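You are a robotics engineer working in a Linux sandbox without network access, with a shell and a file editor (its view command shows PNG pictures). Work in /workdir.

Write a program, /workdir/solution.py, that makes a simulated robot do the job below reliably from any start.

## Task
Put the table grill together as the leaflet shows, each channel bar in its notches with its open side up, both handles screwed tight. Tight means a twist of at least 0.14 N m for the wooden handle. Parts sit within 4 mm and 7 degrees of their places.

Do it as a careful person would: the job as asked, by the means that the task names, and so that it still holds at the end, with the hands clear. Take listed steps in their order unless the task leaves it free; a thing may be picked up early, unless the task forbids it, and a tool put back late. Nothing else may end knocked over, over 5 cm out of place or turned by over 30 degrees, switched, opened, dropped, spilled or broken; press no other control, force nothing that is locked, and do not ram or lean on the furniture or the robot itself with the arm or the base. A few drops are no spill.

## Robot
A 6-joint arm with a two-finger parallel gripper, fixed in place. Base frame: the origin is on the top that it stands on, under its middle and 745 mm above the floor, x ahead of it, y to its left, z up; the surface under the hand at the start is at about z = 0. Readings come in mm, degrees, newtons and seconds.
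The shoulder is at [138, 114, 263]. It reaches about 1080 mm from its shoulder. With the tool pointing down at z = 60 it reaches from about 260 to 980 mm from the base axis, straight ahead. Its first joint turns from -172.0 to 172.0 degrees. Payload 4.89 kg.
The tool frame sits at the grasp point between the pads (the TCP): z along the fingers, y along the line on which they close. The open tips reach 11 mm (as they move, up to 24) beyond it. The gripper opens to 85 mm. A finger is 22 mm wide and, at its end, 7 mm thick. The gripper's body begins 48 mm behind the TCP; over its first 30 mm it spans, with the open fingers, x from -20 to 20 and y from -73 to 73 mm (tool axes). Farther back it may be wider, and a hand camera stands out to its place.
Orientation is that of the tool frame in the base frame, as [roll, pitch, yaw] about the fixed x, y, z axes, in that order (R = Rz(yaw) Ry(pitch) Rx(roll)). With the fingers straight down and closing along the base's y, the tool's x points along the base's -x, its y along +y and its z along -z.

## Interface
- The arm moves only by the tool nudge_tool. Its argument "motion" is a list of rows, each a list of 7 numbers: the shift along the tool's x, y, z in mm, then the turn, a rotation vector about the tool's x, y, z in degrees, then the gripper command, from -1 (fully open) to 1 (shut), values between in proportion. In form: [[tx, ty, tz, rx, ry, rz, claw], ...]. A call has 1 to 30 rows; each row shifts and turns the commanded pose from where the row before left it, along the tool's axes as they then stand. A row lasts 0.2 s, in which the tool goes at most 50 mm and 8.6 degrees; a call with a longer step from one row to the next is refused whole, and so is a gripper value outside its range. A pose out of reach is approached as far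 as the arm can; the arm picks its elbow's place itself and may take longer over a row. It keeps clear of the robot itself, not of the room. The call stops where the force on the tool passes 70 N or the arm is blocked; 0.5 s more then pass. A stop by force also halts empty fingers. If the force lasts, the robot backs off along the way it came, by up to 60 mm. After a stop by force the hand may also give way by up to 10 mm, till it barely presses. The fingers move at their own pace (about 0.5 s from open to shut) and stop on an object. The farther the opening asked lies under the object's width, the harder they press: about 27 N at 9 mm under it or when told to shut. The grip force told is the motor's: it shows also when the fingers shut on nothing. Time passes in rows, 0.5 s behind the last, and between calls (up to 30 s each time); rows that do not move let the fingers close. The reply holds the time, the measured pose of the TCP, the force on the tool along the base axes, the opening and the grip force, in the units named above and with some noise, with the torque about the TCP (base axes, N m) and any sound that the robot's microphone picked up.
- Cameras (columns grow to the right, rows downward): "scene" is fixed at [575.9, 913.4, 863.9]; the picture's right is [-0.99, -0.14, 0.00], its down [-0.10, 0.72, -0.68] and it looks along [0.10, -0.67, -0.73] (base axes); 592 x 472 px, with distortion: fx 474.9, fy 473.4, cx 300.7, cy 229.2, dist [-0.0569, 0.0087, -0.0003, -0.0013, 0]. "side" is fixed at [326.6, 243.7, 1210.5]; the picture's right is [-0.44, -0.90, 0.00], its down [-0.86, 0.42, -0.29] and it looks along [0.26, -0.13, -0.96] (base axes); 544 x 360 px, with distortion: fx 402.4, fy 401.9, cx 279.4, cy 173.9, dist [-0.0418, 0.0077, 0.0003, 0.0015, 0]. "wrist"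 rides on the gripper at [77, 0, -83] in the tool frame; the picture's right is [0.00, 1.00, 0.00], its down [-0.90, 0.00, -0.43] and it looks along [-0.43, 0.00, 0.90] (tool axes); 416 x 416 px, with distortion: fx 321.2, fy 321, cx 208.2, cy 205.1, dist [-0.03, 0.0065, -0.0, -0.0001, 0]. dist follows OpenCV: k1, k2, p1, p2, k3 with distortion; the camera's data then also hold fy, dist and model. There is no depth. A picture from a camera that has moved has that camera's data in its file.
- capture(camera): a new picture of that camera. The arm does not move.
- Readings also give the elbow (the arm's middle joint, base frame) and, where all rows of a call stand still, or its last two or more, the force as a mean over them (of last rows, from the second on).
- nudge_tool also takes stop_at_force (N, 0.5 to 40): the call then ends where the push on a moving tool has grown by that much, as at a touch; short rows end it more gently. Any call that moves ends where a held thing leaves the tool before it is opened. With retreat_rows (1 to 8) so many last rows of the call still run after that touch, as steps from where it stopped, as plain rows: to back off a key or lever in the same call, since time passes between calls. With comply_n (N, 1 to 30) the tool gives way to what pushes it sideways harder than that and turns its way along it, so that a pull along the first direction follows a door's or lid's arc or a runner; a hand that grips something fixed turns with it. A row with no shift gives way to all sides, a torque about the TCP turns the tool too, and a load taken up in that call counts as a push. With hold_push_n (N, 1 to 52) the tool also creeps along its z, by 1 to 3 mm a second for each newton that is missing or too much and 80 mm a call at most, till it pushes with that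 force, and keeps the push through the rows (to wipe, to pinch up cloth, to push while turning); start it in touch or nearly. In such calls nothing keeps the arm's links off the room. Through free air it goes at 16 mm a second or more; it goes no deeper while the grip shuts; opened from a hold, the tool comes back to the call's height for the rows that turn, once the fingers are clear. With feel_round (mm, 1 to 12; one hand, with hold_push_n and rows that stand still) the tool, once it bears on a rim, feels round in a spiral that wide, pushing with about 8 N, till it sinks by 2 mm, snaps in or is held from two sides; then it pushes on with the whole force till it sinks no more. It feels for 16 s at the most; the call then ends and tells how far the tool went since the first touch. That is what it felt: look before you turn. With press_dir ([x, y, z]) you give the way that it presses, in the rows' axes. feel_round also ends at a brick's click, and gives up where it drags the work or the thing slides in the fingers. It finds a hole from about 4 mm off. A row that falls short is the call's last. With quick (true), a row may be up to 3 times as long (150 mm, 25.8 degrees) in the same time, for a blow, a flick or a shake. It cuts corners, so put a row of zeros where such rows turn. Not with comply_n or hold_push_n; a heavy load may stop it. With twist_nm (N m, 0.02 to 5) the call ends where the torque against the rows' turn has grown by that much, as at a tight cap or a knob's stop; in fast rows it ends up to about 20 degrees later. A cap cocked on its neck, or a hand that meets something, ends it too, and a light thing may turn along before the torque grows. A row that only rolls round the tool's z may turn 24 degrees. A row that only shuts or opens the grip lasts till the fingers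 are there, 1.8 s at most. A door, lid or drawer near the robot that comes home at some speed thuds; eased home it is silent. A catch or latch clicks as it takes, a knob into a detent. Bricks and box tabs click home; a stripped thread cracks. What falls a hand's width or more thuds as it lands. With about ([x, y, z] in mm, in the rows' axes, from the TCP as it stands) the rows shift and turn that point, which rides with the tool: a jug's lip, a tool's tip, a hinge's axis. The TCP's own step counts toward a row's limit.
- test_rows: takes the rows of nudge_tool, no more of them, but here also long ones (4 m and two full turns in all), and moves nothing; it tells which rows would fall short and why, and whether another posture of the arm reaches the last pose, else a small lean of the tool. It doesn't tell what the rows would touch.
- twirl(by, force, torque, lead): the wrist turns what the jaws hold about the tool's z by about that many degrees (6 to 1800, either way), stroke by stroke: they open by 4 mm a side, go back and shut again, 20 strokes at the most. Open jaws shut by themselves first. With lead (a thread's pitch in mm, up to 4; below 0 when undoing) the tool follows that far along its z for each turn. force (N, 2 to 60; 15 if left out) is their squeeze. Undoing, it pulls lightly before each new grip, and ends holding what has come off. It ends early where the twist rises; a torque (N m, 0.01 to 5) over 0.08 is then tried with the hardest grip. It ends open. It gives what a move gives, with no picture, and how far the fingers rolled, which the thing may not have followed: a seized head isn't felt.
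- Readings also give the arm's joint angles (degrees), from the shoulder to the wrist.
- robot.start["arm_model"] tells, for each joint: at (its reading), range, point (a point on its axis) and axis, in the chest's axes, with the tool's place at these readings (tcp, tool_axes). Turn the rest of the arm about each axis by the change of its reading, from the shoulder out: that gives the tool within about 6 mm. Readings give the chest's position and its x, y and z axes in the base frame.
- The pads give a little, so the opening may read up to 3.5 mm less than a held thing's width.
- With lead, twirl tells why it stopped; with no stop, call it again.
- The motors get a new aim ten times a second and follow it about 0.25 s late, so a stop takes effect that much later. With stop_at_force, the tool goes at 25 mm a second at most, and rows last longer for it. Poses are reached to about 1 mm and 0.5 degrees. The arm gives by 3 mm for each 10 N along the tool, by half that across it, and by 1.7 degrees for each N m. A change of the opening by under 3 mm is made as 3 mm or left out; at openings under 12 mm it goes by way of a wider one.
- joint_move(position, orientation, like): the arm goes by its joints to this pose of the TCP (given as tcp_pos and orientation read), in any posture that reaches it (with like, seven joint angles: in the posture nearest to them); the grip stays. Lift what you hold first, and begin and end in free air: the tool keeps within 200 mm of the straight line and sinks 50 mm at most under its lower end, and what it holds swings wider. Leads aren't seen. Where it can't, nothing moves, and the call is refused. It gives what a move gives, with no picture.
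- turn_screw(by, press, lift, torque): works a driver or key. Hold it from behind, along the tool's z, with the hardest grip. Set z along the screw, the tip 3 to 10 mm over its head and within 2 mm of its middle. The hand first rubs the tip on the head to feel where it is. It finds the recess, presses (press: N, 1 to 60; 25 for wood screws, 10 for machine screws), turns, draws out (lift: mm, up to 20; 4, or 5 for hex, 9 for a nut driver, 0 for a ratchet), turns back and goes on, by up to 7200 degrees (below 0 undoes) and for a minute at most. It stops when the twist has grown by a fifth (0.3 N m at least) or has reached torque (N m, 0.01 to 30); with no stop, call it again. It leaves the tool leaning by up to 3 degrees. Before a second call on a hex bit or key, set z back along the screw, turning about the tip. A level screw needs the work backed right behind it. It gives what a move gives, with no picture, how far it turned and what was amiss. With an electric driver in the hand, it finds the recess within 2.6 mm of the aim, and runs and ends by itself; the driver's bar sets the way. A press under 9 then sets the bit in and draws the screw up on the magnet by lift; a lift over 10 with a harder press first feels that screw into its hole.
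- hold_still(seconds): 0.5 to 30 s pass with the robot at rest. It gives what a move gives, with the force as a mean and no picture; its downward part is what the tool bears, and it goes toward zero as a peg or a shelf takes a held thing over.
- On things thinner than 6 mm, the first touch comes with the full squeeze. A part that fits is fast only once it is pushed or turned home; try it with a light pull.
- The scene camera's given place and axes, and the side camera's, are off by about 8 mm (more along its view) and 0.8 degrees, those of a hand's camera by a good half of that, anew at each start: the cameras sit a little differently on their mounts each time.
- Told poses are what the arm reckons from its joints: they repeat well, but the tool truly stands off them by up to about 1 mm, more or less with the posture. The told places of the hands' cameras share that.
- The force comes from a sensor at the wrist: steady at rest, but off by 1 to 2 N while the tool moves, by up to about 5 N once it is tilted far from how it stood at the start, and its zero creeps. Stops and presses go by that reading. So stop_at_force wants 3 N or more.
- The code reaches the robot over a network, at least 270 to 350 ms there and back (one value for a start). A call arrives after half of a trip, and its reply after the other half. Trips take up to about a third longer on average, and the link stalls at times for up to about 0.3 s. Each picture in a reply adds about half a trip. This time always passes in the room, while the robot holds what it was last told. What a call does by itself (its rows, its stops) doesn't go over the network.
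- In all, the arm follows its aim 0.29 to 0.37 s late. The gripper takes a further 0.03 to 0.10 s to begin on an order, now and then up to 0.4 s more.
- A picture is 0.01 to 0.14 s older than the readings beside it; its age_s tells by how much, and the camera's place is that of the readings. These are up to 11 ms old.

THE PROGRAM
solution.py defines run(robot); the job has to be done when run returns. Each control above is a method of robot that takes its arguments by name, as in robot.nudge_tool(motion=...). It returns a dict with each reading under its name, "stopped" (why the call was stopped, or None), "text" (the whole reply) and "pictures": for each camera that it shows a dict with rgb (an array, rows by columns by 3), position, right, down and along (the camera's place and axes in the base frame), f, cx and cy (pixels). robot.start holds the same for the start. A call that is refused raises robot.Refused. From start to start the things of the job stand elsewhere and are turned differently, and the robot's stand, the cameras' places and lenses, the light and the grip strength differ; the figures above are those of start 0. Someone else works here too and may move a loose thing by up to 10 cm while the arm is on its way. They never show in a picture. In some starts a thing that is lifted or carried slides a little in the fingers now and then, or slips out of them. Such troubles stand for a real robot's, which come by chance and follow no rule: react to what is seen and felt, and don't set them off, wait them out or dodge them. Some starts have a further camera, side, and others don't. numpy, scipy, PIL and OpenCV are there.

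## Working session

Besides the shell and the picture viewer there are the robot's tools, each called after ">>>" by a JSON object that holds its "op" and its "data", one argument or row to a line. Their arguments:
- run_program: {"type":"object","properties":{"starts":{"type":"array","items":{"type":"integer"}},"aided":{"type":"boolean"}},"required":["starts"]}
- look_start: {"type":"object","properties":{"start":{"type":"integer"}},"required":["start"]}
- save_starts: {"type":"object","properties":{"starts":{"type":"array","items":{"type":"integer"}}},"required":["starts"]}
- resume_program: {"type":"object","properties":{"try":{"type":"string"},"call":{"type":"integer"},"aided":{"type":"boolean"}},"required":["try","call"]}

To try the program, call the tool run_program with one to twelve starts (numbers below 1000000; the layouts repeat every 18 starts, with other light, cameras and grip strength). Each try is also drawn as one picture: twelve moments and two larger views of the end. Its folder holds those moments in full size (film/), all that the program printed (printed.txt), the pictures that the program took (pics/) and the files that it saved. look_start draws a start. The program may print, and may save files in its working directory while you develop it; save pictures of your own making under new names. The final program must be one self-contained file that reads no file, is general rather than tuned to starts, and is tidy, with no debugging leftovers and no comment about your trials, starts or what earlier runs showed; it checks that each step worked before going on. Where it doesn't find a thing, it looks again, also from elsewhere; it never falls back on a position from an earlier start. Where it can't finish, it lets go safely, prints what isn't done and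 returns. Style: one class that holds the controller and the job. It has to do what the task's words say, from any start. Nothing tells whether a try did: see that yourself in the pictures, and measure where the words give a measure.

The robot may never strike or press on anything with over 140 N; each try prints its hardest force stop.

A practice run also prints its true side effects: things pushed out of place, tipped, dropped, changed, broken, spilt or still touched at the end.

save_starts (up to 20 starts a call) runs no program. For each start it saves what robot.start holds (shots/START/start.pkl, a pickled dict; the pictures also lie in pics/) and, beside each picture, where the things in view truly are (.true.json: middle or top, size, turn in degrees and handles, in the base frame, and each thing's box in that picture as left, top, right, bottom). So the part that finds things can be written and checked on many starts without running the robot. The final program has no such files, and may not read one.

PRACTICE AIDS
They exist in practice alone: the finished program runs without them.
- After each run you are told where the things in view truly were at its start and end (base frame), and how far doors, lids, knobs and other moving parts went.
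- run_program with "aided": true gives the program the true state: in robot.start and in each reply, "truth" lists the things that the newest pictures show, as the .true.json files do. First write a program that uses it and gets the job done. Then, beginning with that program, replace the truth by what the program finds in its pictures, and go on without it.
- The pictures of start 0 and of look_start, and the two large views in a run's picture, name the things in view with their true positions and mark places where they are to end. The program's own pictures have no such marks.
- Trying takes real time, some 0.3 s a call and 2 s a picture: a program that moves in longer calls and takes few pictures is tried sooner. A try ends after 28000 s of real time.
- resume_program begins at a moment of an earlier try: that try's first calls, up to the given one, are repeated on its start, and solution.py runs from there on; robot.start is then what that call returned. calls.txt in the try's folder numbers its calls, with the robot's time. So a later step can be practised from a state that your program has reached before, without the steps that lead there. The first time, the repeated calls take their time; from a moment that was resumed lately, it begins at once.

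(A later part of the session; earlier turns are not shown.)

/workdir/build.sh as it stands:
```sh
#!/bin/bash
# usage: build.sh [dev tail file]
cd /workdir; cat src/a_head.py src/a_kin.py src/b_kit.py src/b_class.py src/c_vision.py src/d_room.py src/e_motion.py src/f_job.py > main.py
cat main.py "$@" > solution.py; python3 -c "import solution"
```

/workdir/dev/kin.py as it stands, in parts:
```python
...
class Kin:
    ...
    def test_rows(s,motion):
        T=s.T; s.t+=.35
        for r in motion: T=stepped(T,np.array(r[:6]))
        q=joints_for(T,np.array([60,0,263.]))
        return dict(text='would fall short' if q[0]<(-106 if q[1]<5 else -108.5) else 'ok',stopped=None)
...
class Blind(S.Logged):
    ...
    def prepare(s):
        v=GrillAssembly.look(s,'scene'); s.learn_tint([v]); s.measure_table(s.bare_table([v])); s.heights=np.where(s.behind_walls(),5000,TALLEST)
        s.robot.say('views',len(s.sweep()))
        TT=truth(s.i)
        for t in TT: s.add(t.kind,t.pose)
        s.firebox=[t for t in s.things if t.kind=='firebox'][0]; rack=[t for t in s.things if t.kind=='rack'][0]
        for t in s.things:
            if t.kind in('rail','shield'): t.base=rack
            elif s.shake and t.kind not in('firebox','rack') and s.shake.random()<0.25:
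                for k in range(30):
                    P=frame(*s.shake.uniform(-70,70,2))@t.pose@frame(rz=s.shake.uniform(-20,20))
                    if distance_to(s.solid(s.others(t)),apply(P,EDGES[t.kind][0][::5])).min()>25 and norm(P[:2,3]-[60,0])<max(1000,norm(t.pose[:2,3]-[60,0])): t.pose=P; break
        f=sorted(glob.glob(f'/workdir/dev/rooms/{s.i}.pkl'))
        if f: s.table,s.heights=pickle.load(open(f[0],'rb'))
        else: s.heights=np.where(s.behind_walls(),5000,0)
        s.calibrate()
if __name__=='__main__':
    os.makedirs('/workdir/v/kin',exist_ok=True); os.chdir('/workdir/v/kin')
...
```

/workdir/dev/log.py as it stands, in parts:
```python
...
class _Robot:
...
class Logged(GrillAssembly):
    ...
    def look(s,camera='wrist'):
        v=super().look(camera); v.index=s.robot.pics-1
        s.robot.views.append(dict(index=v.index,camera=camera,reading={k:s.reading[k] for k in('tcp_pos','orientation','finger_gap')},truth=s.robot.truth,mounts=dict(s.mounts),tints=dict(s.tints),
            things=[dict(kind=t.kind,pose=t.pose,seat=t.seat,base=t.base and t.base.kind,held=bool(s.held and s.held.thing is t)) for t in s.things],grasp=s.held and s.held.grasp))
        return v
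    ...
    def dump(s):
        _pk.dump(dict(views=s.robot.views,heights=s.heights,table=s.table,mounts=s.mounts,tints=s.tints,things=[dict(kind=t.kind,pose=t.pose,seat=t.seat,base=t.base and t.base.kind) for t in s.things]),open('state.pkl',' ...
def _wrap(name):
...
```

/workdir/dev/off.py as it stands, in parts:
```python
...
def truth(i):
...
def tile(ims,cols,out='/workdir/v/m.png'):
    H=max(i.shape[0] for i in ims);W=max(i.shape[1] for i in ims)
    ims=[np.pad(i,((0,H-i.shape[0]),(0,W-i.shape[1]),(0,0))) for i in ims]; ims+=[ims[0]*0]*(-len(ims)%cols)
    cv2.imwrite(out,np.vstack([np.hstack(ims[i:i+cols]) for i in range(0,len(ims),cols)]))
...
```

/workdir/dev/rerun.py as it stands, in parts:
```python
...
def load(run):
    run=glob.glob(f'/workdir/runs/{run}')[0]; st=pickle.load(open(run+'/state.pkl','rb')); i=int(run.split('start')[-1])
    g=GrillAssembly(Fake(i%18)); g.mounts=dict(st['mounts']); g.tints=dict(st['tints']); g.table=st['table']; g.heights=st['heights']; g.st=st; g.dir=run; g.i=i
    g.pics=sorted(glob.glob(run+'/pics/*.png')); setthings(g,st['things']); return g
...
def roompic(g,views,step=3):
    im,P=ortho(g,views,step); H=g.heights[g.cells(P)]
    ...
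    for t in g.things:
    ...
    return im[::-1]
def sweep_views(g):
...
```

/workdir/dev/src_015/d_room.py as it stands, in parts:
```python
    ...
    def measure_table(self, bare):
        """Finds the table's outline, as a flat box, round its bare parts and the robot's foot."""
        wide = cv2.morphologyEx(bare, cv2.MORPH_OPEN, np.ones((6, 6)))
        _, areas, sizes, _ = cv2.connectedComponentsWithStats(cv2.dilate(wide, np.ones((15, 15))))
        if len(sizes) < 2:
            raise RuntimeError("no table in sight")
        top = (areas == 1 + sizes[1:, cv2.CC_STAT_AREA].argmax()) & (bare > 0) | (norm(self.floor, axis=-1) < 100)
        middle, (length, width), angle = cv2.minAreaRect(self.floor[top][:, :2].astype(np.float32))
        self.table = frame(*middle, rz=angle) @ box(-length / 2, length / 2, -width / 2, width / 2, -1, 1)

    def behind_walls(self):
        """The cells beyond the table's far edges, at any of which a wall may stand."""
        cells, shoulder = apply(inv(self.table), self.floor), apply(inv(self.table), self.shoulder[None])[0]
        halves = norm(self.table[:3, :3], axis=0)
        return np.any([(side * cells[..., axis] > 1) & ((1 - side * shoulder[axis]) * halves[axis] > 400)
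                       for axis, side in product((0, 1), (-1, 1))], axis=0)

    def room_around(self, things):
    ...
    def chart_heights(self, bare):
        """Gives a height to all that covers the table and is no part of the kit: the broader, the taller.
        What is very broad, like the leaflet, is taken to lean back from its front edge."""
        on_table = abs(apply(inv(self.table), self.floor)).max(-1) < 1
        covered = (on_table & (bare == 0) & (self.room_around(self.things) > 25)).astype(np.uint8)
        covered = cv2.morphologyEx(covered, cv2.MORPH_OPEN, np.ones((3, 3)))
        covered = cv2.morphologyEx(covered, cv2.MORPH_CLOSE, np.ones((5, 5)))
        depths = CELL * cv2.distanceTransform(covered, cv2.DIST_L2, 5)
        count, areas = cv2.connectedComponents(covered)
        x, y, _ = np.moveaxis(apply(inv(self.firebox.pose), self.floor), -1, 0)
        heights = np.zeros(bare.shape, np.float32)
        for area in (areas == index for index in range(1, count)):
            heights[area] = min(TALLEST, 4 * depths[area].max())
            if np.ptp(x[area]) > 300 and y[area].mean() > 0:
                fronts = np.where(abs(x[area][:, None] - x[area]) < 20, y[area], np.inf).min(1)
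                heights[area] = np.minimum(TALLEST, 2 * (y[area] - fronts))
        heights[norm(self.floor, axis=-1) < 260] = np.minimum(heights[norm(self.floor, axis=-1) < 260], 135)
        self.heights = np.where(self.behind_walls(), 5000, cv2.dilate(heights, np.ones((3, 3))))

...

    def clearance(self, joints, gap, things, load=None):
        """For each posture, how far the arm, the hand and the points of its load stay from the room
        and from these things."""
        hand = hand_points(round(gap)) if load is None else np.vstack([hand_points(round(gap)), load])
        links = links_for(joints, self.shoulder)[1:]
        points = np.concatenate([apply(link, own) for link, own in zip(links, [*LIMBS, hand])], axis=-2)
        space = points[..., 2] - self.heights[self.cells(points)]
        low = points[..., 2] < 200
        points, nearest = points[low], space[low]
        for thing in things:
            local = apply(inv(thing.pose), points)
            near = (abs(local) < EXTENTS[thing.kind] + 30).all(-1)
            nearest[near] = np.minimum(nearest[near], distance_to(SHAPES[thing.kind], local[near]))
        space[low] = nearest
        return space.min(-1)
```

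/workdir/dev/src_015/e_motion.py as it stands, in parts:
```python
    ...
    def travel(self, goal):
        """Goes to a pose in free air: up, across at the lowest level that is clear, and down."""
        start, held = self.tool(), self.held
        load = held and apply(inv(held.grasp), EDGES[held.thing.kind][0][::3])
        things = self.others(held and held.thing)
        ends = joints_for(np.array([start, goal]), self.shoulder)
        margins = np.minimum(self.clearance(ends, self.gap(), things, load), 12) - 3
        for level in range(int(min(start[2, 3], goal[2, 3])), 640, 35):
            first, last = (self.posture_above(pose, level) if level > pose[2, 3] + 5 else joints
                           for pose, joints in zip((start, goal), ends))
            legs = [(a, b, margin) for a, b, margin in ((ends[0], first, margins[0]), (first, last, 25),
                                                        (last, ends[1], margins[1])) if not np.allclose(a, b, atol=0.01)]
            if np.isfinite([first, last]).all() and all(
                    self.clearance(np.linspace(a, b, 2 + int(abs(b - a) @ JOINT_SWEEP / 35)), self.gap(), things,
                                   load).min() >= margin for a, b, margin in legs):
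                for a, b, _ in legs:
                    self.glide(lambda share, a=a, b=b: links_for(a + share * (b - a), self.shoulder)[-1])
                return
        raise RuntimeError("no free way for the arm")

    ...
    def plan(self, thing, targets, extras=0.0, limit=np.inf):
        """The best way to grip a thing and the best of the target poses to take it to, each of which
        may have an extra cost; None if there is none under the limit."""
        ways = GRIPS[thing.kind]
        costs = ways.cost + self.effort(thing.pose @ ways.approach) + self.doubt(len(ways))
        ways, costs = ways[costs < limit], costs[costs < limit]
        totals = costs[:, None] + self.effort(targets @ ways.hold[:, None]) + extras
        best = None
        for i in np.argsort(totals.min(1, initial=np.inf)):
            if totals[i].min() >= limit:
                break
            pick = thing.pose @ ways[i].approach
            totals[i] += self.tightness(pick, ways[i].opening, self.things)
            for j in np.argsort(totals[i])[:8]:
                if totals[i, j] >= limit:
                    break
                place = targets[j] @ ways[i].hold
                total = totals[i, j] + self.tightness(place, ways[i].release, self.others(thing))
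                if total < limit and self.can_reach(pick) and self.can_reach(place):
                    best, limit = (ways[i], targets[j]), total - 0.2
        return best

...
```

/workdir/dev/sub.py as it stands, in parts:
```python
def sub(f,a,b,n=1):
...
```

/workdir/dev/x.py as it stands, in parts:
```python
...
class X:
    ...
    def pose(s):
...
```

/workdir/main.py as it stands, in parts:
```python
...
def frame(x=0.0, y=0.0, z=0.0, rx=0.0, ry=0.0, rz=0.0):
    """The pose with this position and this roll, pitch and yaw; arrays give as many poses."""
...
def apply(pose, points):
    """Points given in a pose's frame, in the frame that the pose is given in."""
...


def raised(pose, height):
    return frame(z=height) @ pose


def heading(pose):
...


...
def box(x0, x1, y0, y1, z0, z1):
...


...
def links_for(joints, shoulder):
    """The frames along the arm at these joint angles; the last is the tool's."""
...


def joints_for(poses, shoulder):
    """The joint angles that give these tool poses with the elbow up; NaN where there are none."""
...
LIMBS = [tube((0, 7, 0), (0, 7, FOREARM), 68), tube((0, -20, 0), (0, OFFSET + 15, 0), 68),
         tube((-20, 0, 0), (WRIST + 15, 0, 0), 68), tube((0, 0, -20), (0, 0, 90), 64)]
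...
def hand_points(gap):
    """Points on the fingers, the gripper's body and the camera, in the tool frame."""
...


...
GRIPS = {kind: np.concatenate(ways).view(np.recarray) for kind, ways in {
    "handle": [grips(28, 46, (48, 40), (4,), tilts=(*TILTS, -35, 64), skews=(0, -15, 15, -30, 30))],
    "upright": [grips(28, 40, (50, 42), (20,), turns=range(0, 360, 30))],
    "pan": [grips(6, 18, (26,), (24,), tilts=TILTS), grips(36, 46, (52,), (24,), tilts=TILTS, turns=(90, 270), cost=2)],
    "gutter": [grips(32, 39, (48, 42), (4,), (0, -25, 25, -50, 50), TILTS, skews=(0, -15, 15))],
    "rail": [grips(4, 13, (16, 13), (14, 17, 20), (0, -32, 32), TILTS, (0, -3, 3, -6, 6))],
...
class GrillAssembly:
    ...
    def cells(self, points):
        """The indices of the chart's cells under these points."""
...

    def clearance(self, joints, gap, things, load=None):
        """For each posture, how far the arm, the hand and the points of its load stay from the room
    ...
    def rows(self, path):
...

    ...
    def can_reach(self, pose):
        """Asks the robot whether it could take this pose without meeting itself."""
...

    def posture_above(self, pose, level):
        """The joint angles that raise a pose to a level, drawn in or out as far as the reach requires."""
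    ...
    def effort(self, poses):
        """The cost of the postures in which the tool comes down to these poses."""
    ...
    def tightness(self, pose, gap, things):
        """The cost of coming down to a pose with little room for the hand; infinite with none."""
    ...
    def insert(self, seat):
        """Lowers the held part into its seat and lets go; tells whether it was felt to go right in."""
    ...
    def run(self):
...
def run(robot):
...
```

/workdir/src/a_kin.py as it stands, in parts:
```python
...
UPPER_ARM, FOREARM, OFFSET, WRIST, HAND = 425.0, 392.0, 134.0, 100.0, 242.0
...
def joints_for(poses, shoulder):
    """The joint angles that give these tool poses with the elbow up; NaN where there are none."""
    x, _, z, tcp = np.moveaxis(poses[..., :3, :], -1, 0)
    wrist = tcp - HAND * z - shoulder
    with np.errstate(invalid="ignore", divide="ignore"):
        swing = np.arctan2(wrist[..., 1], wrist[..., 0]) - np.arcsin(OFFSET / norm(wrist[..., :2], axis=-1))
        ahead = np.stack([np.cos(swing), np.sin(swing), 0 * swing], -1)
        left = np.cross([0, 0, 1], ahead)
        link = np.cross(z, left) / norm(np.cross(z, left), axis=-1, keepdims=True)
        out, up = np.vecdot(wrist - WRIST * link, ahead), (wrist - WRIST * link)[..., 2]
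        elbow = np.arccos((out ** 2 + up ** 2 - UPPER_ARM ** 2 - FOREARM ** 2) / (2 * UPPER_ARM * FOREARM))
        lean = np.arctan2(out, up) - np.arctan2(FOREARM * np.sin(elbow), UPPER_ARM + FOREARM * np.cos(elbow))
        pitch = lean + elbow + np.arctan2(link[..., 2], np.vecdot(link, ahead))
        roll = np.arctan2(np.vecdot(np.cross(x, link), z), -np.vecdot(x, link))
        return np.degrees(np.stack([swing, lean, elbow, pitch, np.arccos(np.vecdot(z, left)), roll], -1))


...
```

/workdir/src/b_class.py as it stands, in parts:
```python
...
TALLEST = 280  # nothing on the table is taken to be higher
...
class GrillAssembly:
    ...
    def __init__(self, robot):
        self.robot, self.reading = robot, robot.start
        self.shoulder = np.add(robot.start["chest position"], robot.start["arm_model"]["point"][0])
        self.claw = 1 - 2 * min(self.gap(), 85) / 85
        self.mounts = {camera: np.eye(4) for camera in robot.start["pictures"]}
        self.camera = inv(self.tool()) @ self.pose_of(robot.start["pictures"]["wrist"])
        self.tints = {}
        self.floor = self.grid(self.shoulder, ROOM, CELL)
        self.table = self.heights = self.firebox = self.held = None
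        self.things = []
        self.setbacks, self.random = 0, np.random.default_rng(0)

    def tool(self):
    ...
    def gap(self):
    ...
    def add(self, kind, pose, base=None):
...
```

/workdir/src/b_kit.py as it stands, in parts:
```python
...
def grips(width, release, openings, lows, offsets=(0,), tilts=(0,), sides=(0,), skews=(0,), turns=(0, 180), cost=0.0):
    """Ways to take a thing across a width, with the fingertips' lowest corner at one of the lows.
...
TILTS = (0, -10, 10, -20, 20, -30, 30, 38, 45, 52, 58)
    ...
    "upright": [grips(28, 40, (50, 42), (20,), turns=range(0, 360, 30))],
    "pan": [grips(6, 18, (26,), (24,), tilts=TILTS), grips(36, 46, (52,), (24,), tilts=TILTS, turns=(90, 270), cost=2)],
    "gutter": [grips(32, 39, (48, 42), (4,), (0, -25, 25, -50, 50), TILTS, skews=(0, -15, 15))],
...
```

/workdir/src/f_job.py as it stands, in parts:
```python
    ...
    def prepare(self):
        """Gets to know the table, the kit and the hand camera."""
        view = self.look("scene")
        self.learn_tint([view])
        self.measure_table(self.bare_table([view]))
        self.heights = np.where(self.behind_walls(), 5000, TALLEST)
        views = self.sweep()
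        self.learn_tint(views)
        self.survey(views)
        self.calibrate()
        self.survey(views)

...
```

```bash
cd /workdir && python3 - <<'E'
s=open('/workdir/dev/kin.py').read()
s=s[:s.index("if __name__")]+'''def one(i):
    import io,contextlib,traceback
    os.makedirs(f'/workdir/v/kin/{i}',exist_ok=True); os.chdir(f'/workdir/v/kin/{i}')
    t0=time.time(); g=Blind(S._Robot(Kin(i%18))); g.i=i%18; g.shake=np.random.default_rng(i) if i>=18 else None; out=io.StringIO()
    with contextlib.redirect_stdout(out):
        try: g.run()
        except Exception: print(traceback.format_exc()[-300:])
    L=out.getvalue().strip().split('\\n'); msg='' if L==['the grill is put together'] else ' | '.join(dict.fromkeys(x[:60] for x in L))
    return f"{i} sim {g.robot.t:.0f} calls {g.robot.n} cpu {time.time()-t0:.0f} downs {open('log.txt').read().count('PUT_DOWN')} {msg}"
if __name__=='__main__':
    from multiprocessing import Pool
    ids=[j for a in sys.argv[1:] for j in (range(int(a.split('-')[0]),int(a.split('-')[1])+1) if '-' in a else [int(a)])]
    with Pool(2) as p:
        for r in p.imap(one,ids): print(r,flush=True)
'''
open('/workdir/dev/kin.py','w').write(s)
E
rm v/kin/log*.txt; OMP_NUM_THREADS=1 python3 dev/kin.py 0-17 2>&1 | grep -v Warn
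```

```text
0 sim 1611 calls 879 cpu 14 downs 3 channel bar 8: there is no way to grip it | not done: channel bar 8
1 sim 995 calls 544 cpu 9 downs 3 ember pan: there is no way to grip it | not done: ember pan, grease gutter, front rail, rear rail, w
2 sim 1063 calls 517 cpu 6 downs 2 
3 sim 1054 calls 510 cpu 5 downs 2 
4 sim 1043 calls 514 cpu 5 downs 2 
5 sim 1043 calls 506 cpu 5 downs 2 
6 sim 1045 calls 507 cpu 5 downs 2 
7 sim 1106 calls 533 cpu 7 downs 3 
8 sim 1059 calls 517 cpu 7 downs 2 
9 sim 1091 calls 517 cpu 6 downs 2 
10 sim 1134 calls 541 cpu 8 downs 3 
11 sim 1111 calls 535 cpu 6 downs 3 
12 sim 1053 calls 509 cpu 5 downs 2 
13 sim 1047 calls 510 cpu 5 downs 2 
14 sim 1095 calls 530 cpu 6 downs 3 
15 sim 1089 calls 520 cpu 5 downs 2 
16 sim 1080 calls 517 cpu 7 downs 2 
  index = np.clip(np.rint((points[..., :2] - self.floor[0, 0, :2]) / CELL).astype(int), 0, len(self.floor) - 1)
17 sim 1100 calls 553 cpu 7 downs 3 channel bar 8: no free way for the arm | ^^^^^^^^^^^^^^^^^^^^^^^ |   File "/workdir/solution.py", line 678, in <genexpr> |     self.clearance(np.linspace(a, b, 2 + int(abs(b - a) @ JO |                                          ~~~^^^^^^^^^^^^^^^^ | ValueError: cannot convert float NaN to integer
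```

```bash
cd /workdir && cat > dev/t10.py <<'E'
from rerun import *
from off import truth
for i,kind in ((0,'bar'),(1,'pan'),(17,'bar')):
    g=load(f'015_start{i if i<6 else 0}'); g.things=[]
    for t in truth(i): g.add(t.kind,t.pose)
    if i>5: g.heights*=0
    th=max([t for t in g.things if t.kind==kind],key=lambda t:norm(t.pose[:2,3]-[60,0])); print(i,kind,th.pose[:3,3],heading(th.pose))
    ways=GRIPS[kind]; c=ways.cost+g.effort(th.pose@ways.approach); o=np.argsort(c)[:np.isfinite(c).sum()]; print(len(o))
    for k in o[:6]:
        P=th.pose@ways[k].approach; out=[]
        for h in (0,50):
            q=joints_for(raised(P,h),g.shoulder); L=links_for(q,g.shoulder)[1:]
            for l,own in zip(L,[*LIMBS,hand_points(int(ways[k].opening))]):
                p=apply(l,own); sp=p[:,2]-g.heights[g.cells(p)]; out.append(round(float(sp.min())))
        print(round(c[k],1),q.round(),out,g.tightness(P,ways[k].opening,g.things))
    if i<6: cv2.imwrite(f'/workdir/v/r{i}.png',roompic(g,sweep_views(g),3))
tile([cv2.imread(f'/workdir/v/r{i}.png') for i in (0,1)],2)
E
cd dev; python3 t10.py; grep -B6 -m1 "no free way" ../v/kin/17/log.txt | cut -c1-200
```

```text
0 bar [1073.  282.    0.] -53.99999999999999
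8
15.3 [  18.   85.   21.  144.  115. -152.] [77, 75, 63, 80, 12, 127, 125, 113, 130, 62] 0.0
15.7 [  19.   86.   23.  155.  119. -154.] [46, 42, 28, 65, 11, 96, 92, 78, 115, 61] 1.4531830601724138
16.0 [  18.   85.   21.  144.  115. -152.] [77, 75, 63, 80, 11, 127, 125, 113, 130, 61] 0.0
16.3 [  18.   86.   20.  145.  115. -152.] [72, 70, 58, 75, 7, 122, 120, 108, 125, 57] 0.0
16.5 [  19.   86.   23.  155.  119. -154.] [46, 42, 28, 65, 11, 96, 92, 78, 115, 61] 1.4531830601724138
16.7 [  19.   87.   23.  155.  119. -154.] [41, 37, 23, 60, 6, 91, 87, 73, 110, 56] 1.521805139551728
1 pan [ -88. -335.    0.] -165.0
2
6.1 [-107.   46.  154.  234.  132. -135.] [-60, -61, -60, 77, 24, -8, -11, -10, 127, 74] inf
6.1 [-104.   53.  152.  243.  138. -136.] [-88, -89, -89, 63, 24, -36, -39, -39, 113, 74] inf
17 bar [ 831. -662.    0.] -176.00000000000003
626
2.0 [-58.  78.  29. 127.  57. 124.] [127, 127, 120, 94, 10, 176, 177, 170, 144, 60] 0.0
2.3 [-59.  77.  34. 136.  51. 126.] [100, 100, 92, 79, 10, 150, 150, 142, 129, 60] 0.0
2.4 [-55.  76.  29. 127.  69. 137.] [144, 145, 138, 109, 10, 193, 195, 188, 159, 60] 0.0
2.4 [-55.  76.  29. 127.  69. -43.] [144, 145, 138, 109, 10, 193, 195, 188, 159, 60] 0.0
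2.4 [-57.  76.  29. 120.  64. 122.] [154, 153, 147, 109, 10, 202, 203, 197, 159, 60] 0.0
2.4 [-57.  76.  29. 120.  64. -58.] [154, 153, 147, 109, 10, 202, 203, 197, 159, 60] 0.0
[468 962s p87]    held bar  fb 
[471 969s p87]    lowered bar [-0.   0.1 -0.1 -0.   0.  -0. ]
[480 982s p89] ADVANCE bar
[480 982s p89] FIND bar[ 831. -662.    0.]
[486 989s p90]   plan bar 2 cost 4.0 x 12 z 35 tilt 30 mis [-12.   -0.   20.8] open 43 q [-52.  82.  26. 134.  75. 151.] [-64.  25. 106. 106.  80.  20.] 0.3s
[486 989s p90] PICK bar[ 831. -662.    0.]
[487 992s p90] !! pick RuntimeError('no free way for the arm')
```

View /workdir/v/m.png

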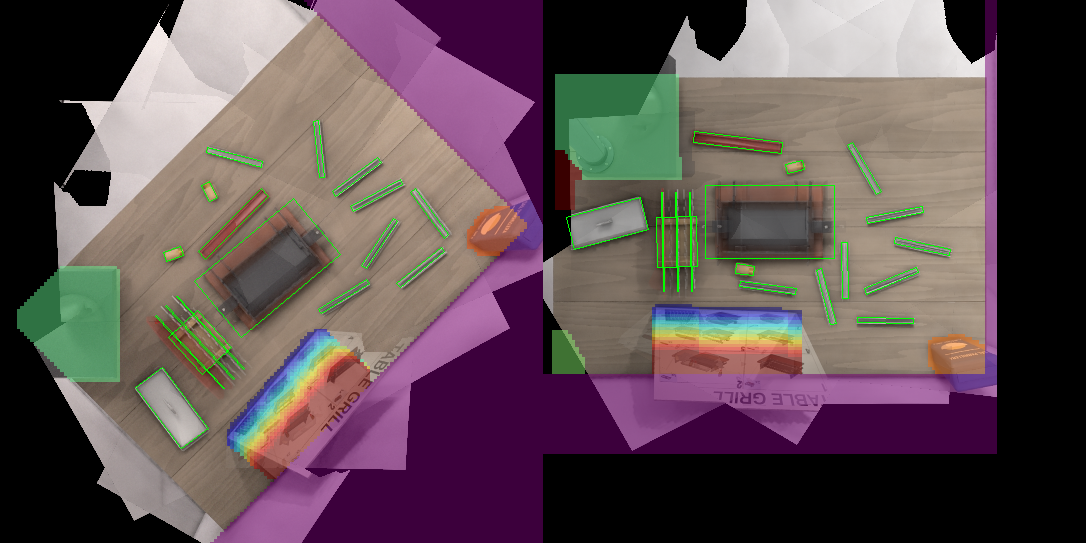

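```bash
cd /workdir && cat > dev/j_reach.py <<'E'
def job(g):
    g.table=None
    for P in (frame(-88,-335,48,rx=180,rz=15),frame(-88,-335,48,rx=180,rz=195),frame(-88,-335,100,rx=180,rz=15)):
        q0=joints_for(g.tool(),g.shoulder); mid=links_for(np.array([-90,20,120,140,90,0.]),g.shoulder)[-1]
        r=g.robot.test_rows(motion=g.rows([mid,P])); print(r['text'][:600]); print()
    for q in ([-107,46,154,234,132,-135],[-104,53,152,243,138,-136]):
        print(q,g.can_reach(links_for(np.array(q,float),g.shoulder)[-1]))
    try:
        r=g.robot.joint_move(position=[-88,-335,200],orientation=[180,0,15]); print(r['text'][:500])
    except Exception as e: print('refused',e)
    g.look('scene')
E
./build.sh dev/log.py dev/j_reach.py; python3 - <<'E'
import sys; sys.path.insert(0,'/workdir/dev')
from off import *
for i in range(18):
    T=truth(i); print(i,*[f"{t.kind[:3]}({t.pose[0,3]:.0f},{t.pose[1,3]:.0f},{heading(t.pose):.0f}) q1={joints_for(t.pose@frame(z=48,rx=180),np.array([60,0,263.]))[0]:.0f}" for t in T if t.kind in('pan','shield','firebox')])
E
```

```text
0 fir(585,119,-140) q1=-2 pan(299,-302,-53) q1=-72 shi(354,-134,-47) q1=-49
1 fir(400,-330,-180) q1=-61 pan(-88,-335,-165) q1=-135 shi(78,-391,-89) q1=-107
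2 fir(400,-330,-180) q1=-61 pan(-77,-440,170) q1=-124 shi(83,-409,-92) q1=-106
3 fir(487,-324,178) q1=-52 pan(-6,-400,165) q1=-119 shi(159,-394,-87) q1=-95
4 fir(550,-280,-180) q1=-43 pan(81,-362,-50) q1=-108 shi(230,-315,-93) q1=-84
5 fir(350,-510,-85) q1=-74 pan(301,-919,0) q1=-83 shi(395,-830,0) q1=-77
6 fir(497,-319,179) q1=-50 pan(33,-347,-90) q1=-117 shi(176,-393,-94) q1=-93
7 fir(307,-456,-90) q1=-77 pan(316,-933,9) q1=-83 shi(377,-808,-15) q1=-77
8 fir(602,90,-134) q1=-5 pan(249,-208,-45) q1=-76 shi(396,-148,-46) q1=-45
9 fir(400,-330,-180) q1=-61 pan(-63,-356,-68) q1=-130 shi(88,-394,-90) q1=-106
10 fir(550,-280,180) q1=-43 pan(114,-316,-103) q1=-105 shi(234,-329,-91) q1=-83
11 fir(547,154,-136) q1=2 pan(293,-206,-38) q1=-67 shi(329,-88,-45) q1=-46
12 fir(517,-361,175) q1=-52 pan(17,-369,-115) q1=-118 shi(178,-334,-86) q1=-93
13 fir(444,-351,-180) q1=-57 pan(-8,-344,-74) q1=-124 shi(124,-404,-97) q1=-100
14 fir(553,-230,179) q1=-39 pan(99,-325,-93) q1=-107 shi(222,-285,-94) q1=-85
15 fir(550,-280,-180) q1=-43 pan(58,-309,-33) q1=-116 shi(223,-290,-93) q1=-84
16 fir(513,45,-135) q1=-11 pan(248,-338,-20) q1=-81 shi(330,-223,-40) q1=-62
17 fir(533,-322,-176) q1=-48 pan(73,-298,-91) q1=-114 shi(204,-372,-86) q1=-88
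```

>>> {"op": "run_program", "data": {
  "starts": [1]
}}

```text
start 1: the program ran to its end; ended at 2 s after 7 calls; force stops 0; side effects: none; picture: runs/016_start1/film.png
truly, at the start (base frame, mm): table grill firebox middle [400.0, -330.0, 51.0], turned -180.0 degrees; ember pan middle [-88.0, -335.0, 21.0], turned -165.0 degrees; grease gutter middle [304.0, -92.0, 9.0], turned -7.0 degrees; notched rail middle [162.0, -390.0, 26.0], turned -89.0 degrees; notched rail middle [120.0, -390.0, 26.0], turned -89.0 degrees; wind shield middle [78.0, -391.0, 49.0], turned -89.0 degrees; channel bar middle [683.0, -171.0, 8.0], turned -150.0 degrees; channel bar middle [774.0, -310.0, 8.0], turned -79.0 degrees; channel bar middle [857.0, -404.0, 8.0], turned -102.0 degrees; channel bar middle [746.0, -626.0, 8.0], turned 89.0 degrees; channel bar middle [625.0, -476.0, 8.0], turned 1.0 degrees; channel bar middle [764.0, -507.0, 8.0], turned -68.0 degrees; channel bar middle [393.0, -528.0, 8.0], turned 82.0 degrees; channel bar middle [568.0, -555.0, 8.0], turned -165.0 degrees; wooden handle middle [474.0, -166.0, 14.0], turned -167.0 degrees; wooden handle middle [324.0, -474.0, 14.0], turned 172.0 degrees
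truly, at the end (base frame, mm): table grill firebox middle [400.0, -330.0, 51.0], turned -180.0 degrees; ember pan middle [-88.0, -335.0, 21.0], turned -165.0 degrees; grease gutter middle [304.0, -92.0, 9.0], turned -7.0 degrees; notched rail middle [162.0, -390.0, 26.0], turned -89.0 degrees; notched rail middle [120.0, -390.0, 26.0], turned -89.0 degrees; wind shield middle [78.0, -391.0, 49.0], turned -89.0 degrees; channel bar middle [683.0, -171.0, 8.0], turned -150.0 degrees; channel bar middle [774.0, -310.0, 8.0], turned -79.0 degrees; channel bar middle [857.0, -404.0, 8.0], turned -102.0 degrees; channel bar middle [746.0, -626.0, 8.0], turned 89.0 degrees; channel bar middle [625.0, -476.0, 8.0], turned 1.0 degrees; channel bar middle [764.0, -507.0, 8.0], turned -68.0 degrees; channel bar middle [393.0, -528.0, 8.0], turned 82.0 degrees; channel bar middle [568.0, -555.0, 8.0], turned -165.0 degrees; wooden handle middle [474.0, -166.0, 14.0], turned -167.0 degrees; wooden handle middle [324.0, -474.0, 14.0], turned 172.0 degrees
would fall short: row 2 (row 2: the arm would meet the robot's body; short by 162.0 mm and 36.0 degrees; no clear posture reaches the last pose from here)

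would fall short: row 2 (row 2: the arm would meet the robot's body; short by 161.0 mm and 50.0 degrees; no clear posture reaches the last pose from here)

would fall short: row 2 (row 2: the arm would meet the robot's body; short by 162.0 mm and 37.0 degrees; no clear posture reaches the last pose from here)

[-107, 46, 154, 234, 132, -135] False
[-104, 53, 152, 243, 138, -136] False
refused it found no way there; nothing moved
```

```bash
cd /workdir && python3 - <<'E'
import cv2,glob,numpy as np
a=cv2.imread(glob.glob('shots/1/pics/*scene.png')[0]); b=cv2.imread(sorted(glob.glob('shots/9/pics/*scene.png'))[0])
f=sorted(glob.glob('runs/015_start1/film/*.png')); print(f)
c=cv2.imread(f[2]); d=cv2.imread(f[3])
ims=[cv2.resize(x,(740,int(740*x.shape[0]/x.shape[1]))) for x in (a,b,c,d)]
H=max(i.shape[0] for i in ims); ims=[np.pad(i,((0,H-i.shape[0]),(0,0),(0,0))) for i in ims]
cv2.imwrite('v/m.png',np.vstack([np.hstack(ims[:2]),np.hstack(ims[2:])]))
E
python3 - <<'E'
import pickle
s=pickle.load(open('/workdir/shots/1/start.pkl','rb')); print(s['arm_model'])
E
```

```text
['runs/015_start1/film/00_0s.png', 'runs/015_start1/film/01_14s.png', 'runs/015_start1/film/02_27s.png', 'runs/015_start1/film/03_52s.png', 'runs/015_start1/film/04_67s.png', 'runs/015_start1/film/05_93s.png', 'runs/015_start1/film/06_105s.png', 'runs/015_start1/film/07_124s.png', 'runs/015_start1/film/08_139s.png', 'runs/015_start1/film/09_164s.png', 'runs/015_start1/film/10_184s.png', 'runs/015_start1/film/11_217s.png']
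{'at': [-51.61, -4.03, 0.0, 109.29, 105.25, 90.0, -51.58], 'range': [[-170.0, 170.0], [-95.0, 112.0], [0.0, 0.0], [2.0, 164.0], [-66.0, 273.0], [-170.0, 170.0], [-175.0, 175.0]], 'point': [[60.0, 0.0, 0.0], [168.2, 85.7, 0.0], [168.2, 85.7, 0.0], [46.9, 27.8, 424.0], [281.8, -268.7, 320.8], [381.3, -189.8, 320.8], [443.4, -268.2, 220.8]], 'axis': [[0.0, 0.0, 1.0], [0.7838, 0.621, 0.0], [0.0, 0.0, 0.0], [0.7838, 0.621, 0.0], [-0.7838, -0.621, 0.0], [-0.621, 0.7838, 0.0002], [-0.0001, 0.0001, -1.0]], 'slides': [False, False, False, False, False, False, False], 'tcp': [443.4, -268.1, 78.8], 'tool_axes': [[-1.0, 0.0006, 0.0001], [0.0006, 1.0, 0.0001], [-0.0001, 0.0001, -1.0]]}
```

View /workdir/v/m.png

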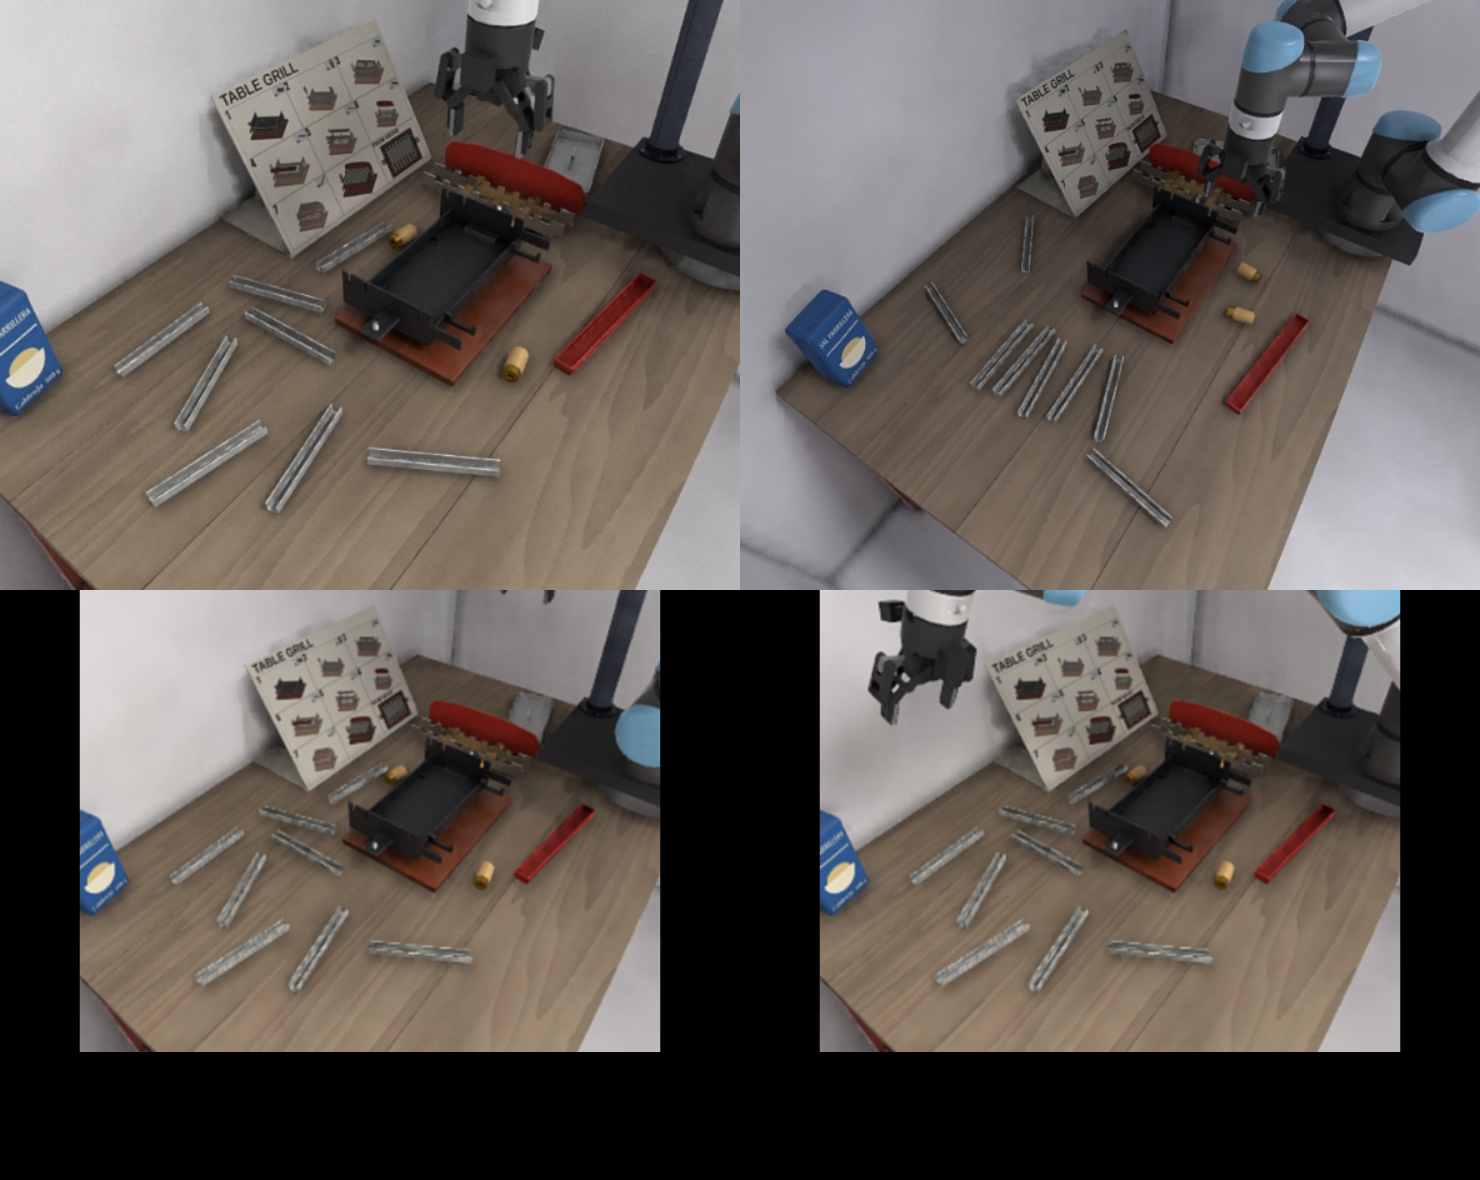

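```bash
cd /workdir && grep -B8 -m1 "no way to grip" v/kin/0/log.txt | cut -c1-200; cat > dev/t11.py <<'E'
from rerun import *
from off import truth
g=load('015_start0'); g.things=[]
for t in truth(17): g.add(t.kind,t.pose)
th=max([t for t in g.things if t.kind=='bar'],key=lambda t:norm(t.pose[:2,3]-[60,0]))
q=np.array([-52,82,26,134,75,151.]); P=raised(links_for(q,g.shoulder)[-1],50)
for lv in (90,125,160,200,260,330): print(lv,g.posture_above(P,lv).round())
E
cd dev; python3 t11.py; cat ../v/kin/17/log.txt | grep -n "ADV" | tail -3
```

```text
[479 988s p87] PICK bar[1046.  120.    0.]
[484 1000s p88]    shut 17.0 0 [0, 0, 0]
[489 1012s p89]    held bar  fb 
[492 1019s p89]    lowered bar [-0.1 -0.   0.   0.   0.  -0. ]
[501 1033s p91] ADVANCE bar
[501 1033s p91] FIND bar[1073.  282.    0.]
[504 1038s p92]   plan bar 2 NONE 0.0s
[504 1038s p92]   plan bar 144 NONE 0.1s
[504 1038s p92] !! advance RuntimeError('there is no way to grip it')
90 [-52.  77.  27. 131.  75. 151.]
125 [-52.  75.  27. 128.  75. 151.]
160 [-52.  73.  26. 125.  75. 151.]
200 [-52.  71.  23. 121.  75. 151.]
260 [-52.  65.  26. 118.  75. 151.]
330 [-52.  61.  25. 112.  75. 151.]
112:[452 926s p84] ADVANCE bar
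119:[480 982s p89] ADVANCE bar
128:[538 1063s p106] ADVANCE bar
```

```bash
cd /workdir && cat > dev/t12.py <<'E'
import sys; sys.path.insert(0,'/workdir/dev')
import kin; from kin import *
orig=Blind.travel
def tr(s,goal):
    try: orig(s,goal)
    except RuntimeError:
        ends=joints_for(np.array([s.tool(),goal]),s.shoulder); print('ENDS',ends.round(),s.tool()[:3,3],goal[:3,3],s.clearance(ends,s.gap(),s.things),file=sys.stderr)
        for level in (125,200,330,500):
            a,b=s.posture_above(s.tool(),level),s.posture_above(goal,level)
            print(level,*[s.clearance(np.linspace(x,y,7),s.gap(),s.things).round() for x,y in((ends[0],a),(a,b),(b,ends[1]))],file=sys.stderr)
        raise SystemExit
Blind.travel=tr
one(int(sys.argv[1]))
E
./build.sh dev/log.py; python3 dev/t12.py 17 2>&1 | tail -8
```

```text
ENDS [[-56.  62.  47. 132.  69. 127.]
 [-52.  78.  28. 131.  75. 151.]] [ 756.7 -644.9  164.2] [ 819.6 -657.9   85.5] [137.   61.2]
125 [137. 130. 124. 117. 111. 104.  98.] [   98.    98.    99.    99. -4802. -4803.   101.] [101.  94.  87.  81.  74.  68.  61.]
200 [137. 143. 149. 155. 161. 167. 173.] [  173.   173.   174.   174. -4728. -4730.   176.] [  176. -4750. -4769. -4792. -4807. -4826.    61.]
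330 [137. 164. 192. 219. 247. 275. 303.] [303. 303. 304. 304. 305. 305. 306.] [  306.   266.   225.   184.   143. -4804.    61.]
500 [  137.   193. -4665.   306.   363.   419.   460.] [460. 460. 459. 459. 459. 458. 458.] [  458.   411.   343.   274. -4703. -4782.    61.]
```

```bash
cd /workdir && cat > /tmp/e2.py <<'E'
import sys; sys.path.insert(0,'dev')
from sub import sub
sub('a_kin.py','''        elbow = np.arccos((out ** 2 + up ** 2 - UPPER_ARM ** 2 - FOREARM ** 2) / (2 * UPPER_ARM * FOREARM))
''','''        elbow = np.arccos(np.minimum((out ** 2 + up ** 2 - UPPER_ARM ** 2 - FOREARM ** 2) / (2 * UPPER_ARM * FOREARM), 1))
''')
sub('d_room.py','''        self.table = frame(*middle, rz=angle) @ box(-length / 2, length / 2, -width / 2, width / 2, -1, 1)

    def behind_walls(self):
        """The cells beyond the table's far edges, at any of which a wall may stand."""
        cells, shoulder = apply(inv(self.table), self.floor), apply(inv(self.table), self.shoulder[None])[0]
        halves = norm(self.table[:3, :3], axis=0)
        return np.any([(side * cells[..., axis] > 1) & ((1 - side * shoulder[axis]) * halves[axis] > 400)
                       for axis, side in product((0, 1), (-1, 1))], axis=0)
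''','''        self.table = frame(*middle, rz=angle) @ box(-length / 2, length / 2, -width / 2, width / 2, -1, 1)
        cells = apply(inv(self.table), self.floor)
        insets = [(1 - side * cells[..., axis]) * size / 2 for (axis, size), side in product(enumerate((length, width)), (-1, 1))]
        self.leeway = np.min([inset for inset in insets if inset[self.cells(self.shoulder)] > 400], axis=0)
''')
sub('d_room.py','''"""Finds the table's outline, as a flat box, round its bare parts and the robot's foot."""''','''"""Finds the table's outline, as a flat box, round its bare parts and the robot's foot. A wall
        may stand at any of its far edges; the leeway is each cell's distance from those."""''')
sub('d_room.py','np.where(self.behind_walls(), 5000, cv2.dilate(heights, np.ones((3, 3))))','cv2.dilate(heights, np.ones((3, 3)))')
sub('d_room.py','def clearance(self, joints, gap, things, load=None):','def clearance(self, joints, gap, things, load=None, leeway=15):')
sub('d_room.py','''        and from these things."""''','''        and from these things; none, if they come nearer to a wall than the leeway."""''')
sub('d_room.py','''        space = points[..., 2] - self.heights[self.cells(points)]
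''','''        cells = self.cells(points)
        space = np.where(self.leeway[cells] > leeway, points[..., 2] - self.heights[cells], -np.inf)
''')
sub('e_motion.py','''        margins = np.minimum(self.clearance(ends, self.gap(), things, load), 12) - 3
''','''        if not np.isfinite(ends).all():
            raise RuntimeError("the place is out of reach")
        margins = np.minimum(self.clearance(ends, self.gap(), things, load, -5), 12) - 3
''')
sub('e_motion.py','''                                   load).min() >= margin''','''                                   load, -5).min() >= margin''')
sub('e_motion.py','np.argsort(totals[i])[:8]','np.argsort(totals[i])[:40]')
sub('e_motion.py','[:144]','[:240]')
sub('f_job.py','np.where(self.behind_walls(), 5000, TALLEST)','np.full(self.leeway.shape, TALLEST)')
sub('b_class.py','self.table = self.heights =','self.table = self.leeway = self.heights =')
sub('b_kit.py','''[grips(6, 18, (26,), (24,), tilts=TILTS), ''','''[grips(6, 18, (26,), (25,), tilts=TILTS, skews=(0, -15, 15, -30, 30)), ''')
sub('b_kit.py','''grips(36, 46, (52,), (24,)''','''grips(36, 46, (52,), (25,)''')
sub('dev/kin.py',"s.heights=np.where(s.behind_walls(),5000,TALLEST)","s.heights=np.full(s.leeway.shape,TALLEST)")
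sub('dev/kin.py',"if f: s.table,s.heights=pickle.load(open(f[0],'rb'))","if f: s.table,s.heights=pickle.load(open(f[0],'rb')); s.heights[s.heights>1000]=0")
sub('dev/kin.py',"s.heights=np.where(s.behind_walls(),5000,0)","s.heights=np.where(norm(s.floor,axis=-1)<200,135,0)")
sub('dev/log.py',"heights=s.heights,","heights=s.heights,leeway=s.leeway,")
sub('dev/rerun.py',"g.heights=st['heights'];","g.heights=st['heights']; g.leeway=st.get('leeway',np.where(st['heights']>1000,-100,500));")
E
python3 /tmp/e2.py; ./build.sh dev/log.py;  OMP_NUM_THREADS=1 python3 dev/kin.py 0-17 2>&1 | grep -v Warn; grep -h "plan pan" v/kin/{1,2,3,9,12,13}/log.txt | cut -c1-200
```

```text
0 sim 1581 calls 879 cpu 25 downs 3 channel bar 8: there is no way to grip it | not done: channel bar 8
1 sim 1091 calls 527 cpu 10 downs 3 
2 sim 1063 calls 517 cpu 6 downs 2 
3 sim 1054 calls 510 cpu 5 downs 2 
4 sim 1044 calls 514 cpu 4 downs 2 
5 sim 1043 calls 506 cpu 5 downs 2 
6 sim 1038 calls 506 cpu 5 downs 2 
7 sim 1089 calls 529 cpu 11 downs 3 
8 sim 1059 calls 517 cpu 7 downs 2 
9 sim 1085 calls 517 cpu 5 downs 2 
10 sim 1134 calls 541 cpu 12 downs 3 
11 sim 1091 calls 530 cpu 6 downs 3 
12 sim 1053 calls 509 cpu 5 downs 2 
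13 sim 1049 calls 511 cpu 5 downs 2 
14 sim 1090 calls 528 cpu 5 downs 3 
15 sim 1089 calls 520 cpu 6 downs 2 
16 sim 1081 calls 517 cpu 8 downs 2 
17 sim 1072 calls 526 cpu 12 downs 3 
[175 449s p32]   plan pan 2 cost 6.2 x -17 z 50 tilt 45 mis [-21.2  -0.   21.2] open 39 q [-105.   35.  142.  178.  135.  -90.] [-45.  38.  98. 101. 120. -36.] 0.1s
[163 404s p30]   plan pan 2 cost 0.0 x -12 z 52 tilt -30 mis [ 0. -0. -0.] open 26 q [-108.   31.  130.  166.  120.   81.] [-49.  30. 108. 118. 112. 135.] 0.0s
[155 411s p30]   plan pan 2 cost 0.0 x -8 z 52 tilt -20 mis [-0.  0. -0.] open 26 q [-105.   24.  137.  161.  110.   90.] [-46.  33. 102. 120. 104. 138.] 0.0s
[161 424s p30]   plan pan 2 cost 1.6 x 17 z 50 tilt 45 mis [ 10.6   0.  -10.6] open 32 q [-106.   32.  121.  123.  125.  -44.] [-45.  38.  98. 100. 120. -36.] 0.0s
[157 415s p30]   plan pan 2 cost 2.0 x 0 z 50 tilt -20 mis [0. 0. 0.] open 52 q [-104.   22.  139.  157.  110.  102.] [ -58.   35.   97.  116.   78. -145.] 0.0s
[158 418s p30]   plan pan 2 cost 1.6 x 12 z 52 tilt 30 mis [  7.5   0.  -13. ] open 32 q [-107.   24.  130.  133.  112.  -44.] [-73.  25. 133. 168.  61. 109.] 0.0s
```

```bash
cd /workdir && cat > dev/t13.py <<'E'
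import sys; sys.path.insert(0,'/workdir/dev')
import kin; from kin import *
orig=Blind.plan
def pl(s,thing,targets,*a,**k):
    p=orig(s,thing,targets,*a,**k)
    if p is None and len(targets)>2:
        ways=GRIPS[thing.kind]; c=ways.cost+s.effort(thing.pose@ways.approach)
        for i in np.argsort(c)[:min(6,np.isfinite(c).sum())]:
            P=thing.pose@ways[i].approach; q=joints_for(P,s.shoulder); e=s.effort(targets@ways[i].hold)
            print(round(c[i],1),q.round(),[float(s.clearance(q,ways[i].opening,s.things,None,l).round()) for l in(-30,-15,0,15)],np.isfinite(e).sum(),e.min().round(1),file=sys.stderr)
        print(s.table[:2], s.leeway[s.cells(thing.pose[:3,3])],file=sys.stderr)
        raise SystemExit
    return p
Blind.plan=pl
one(int(sys.argv[1]))
E
python3 dev/t13.py 0 2>&1 | tail -9
```

```text
0.4 [  8.  18. 150. 158.  92. -12.] [7.0, 7.0, 7.0, 7.0] 63 8.2
0.4 [ 10.  19. 142. 142.  94. -10.] [6.0, 6.0, 6.0, 6.0] 60 9.4
0.9 [ 11.  23. 135. 128.  95.  -8.] [6.0, 6.0, 6.0, 6.0] 54 10.5
1.4 [  8.  18. 150. 158.  92. -12.] [5.0, 5.0, 5.0, 5.0] 63 8.2
1.4 [ 10.  19. 142. 142.  94. -10.] [5.0, 5.0, 5.0, 5.0] 60 9.4
1.5 [ 11.  27. 129. 119.  95.  -7.] [6.0, 6.0, 6.0, 6.0] 47 11.3
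[[ 457.5 -315.     0.   597.6]
 [ 457.5  315.     0.   107.5]] 709.0542475655182
```

```bash
cd /workdir && sed -i "s/if p is None and len(targets)>2:/if p is None and len(targets)>2 and thing.kind=='bar':/" dev/t13.py; python3 dev/t13.py 0 2>&1 | tail -9
```

```text
15.3 [  18.   91.   15.  145.  115. -152.] [-13.0, -13.0, -13.0, -13.0] 161 2.1
15.7 [  19.   93.   17.  155.  119. -154.] [-1.0, -1.0, -1.0, -1.0] 151 2.7
16.0 [  18.   91.   15.  145.  115. -152.] [-13.0, -13.0, -13.0, -13.0] 161 2.1
16.3 [  18.   92.   14.  145.  115. -152.] [-13.0, -13.0, -13.0, -13.0] 161 2.1
16.5 [  19.   93.   17.  155.  119. -154.] [-1.0, -1.0, -1.0, -1.0] 151 2.7
16.7 [  19.   94.   16.  155.  119. -154.] [-1.0, -1.0, -1.0, -1.0] 151 2.7
[[ 457.5 -315.     0.   597.6]
 [ 457.5  315.     0.   107.5]] 188.82603870685568
```

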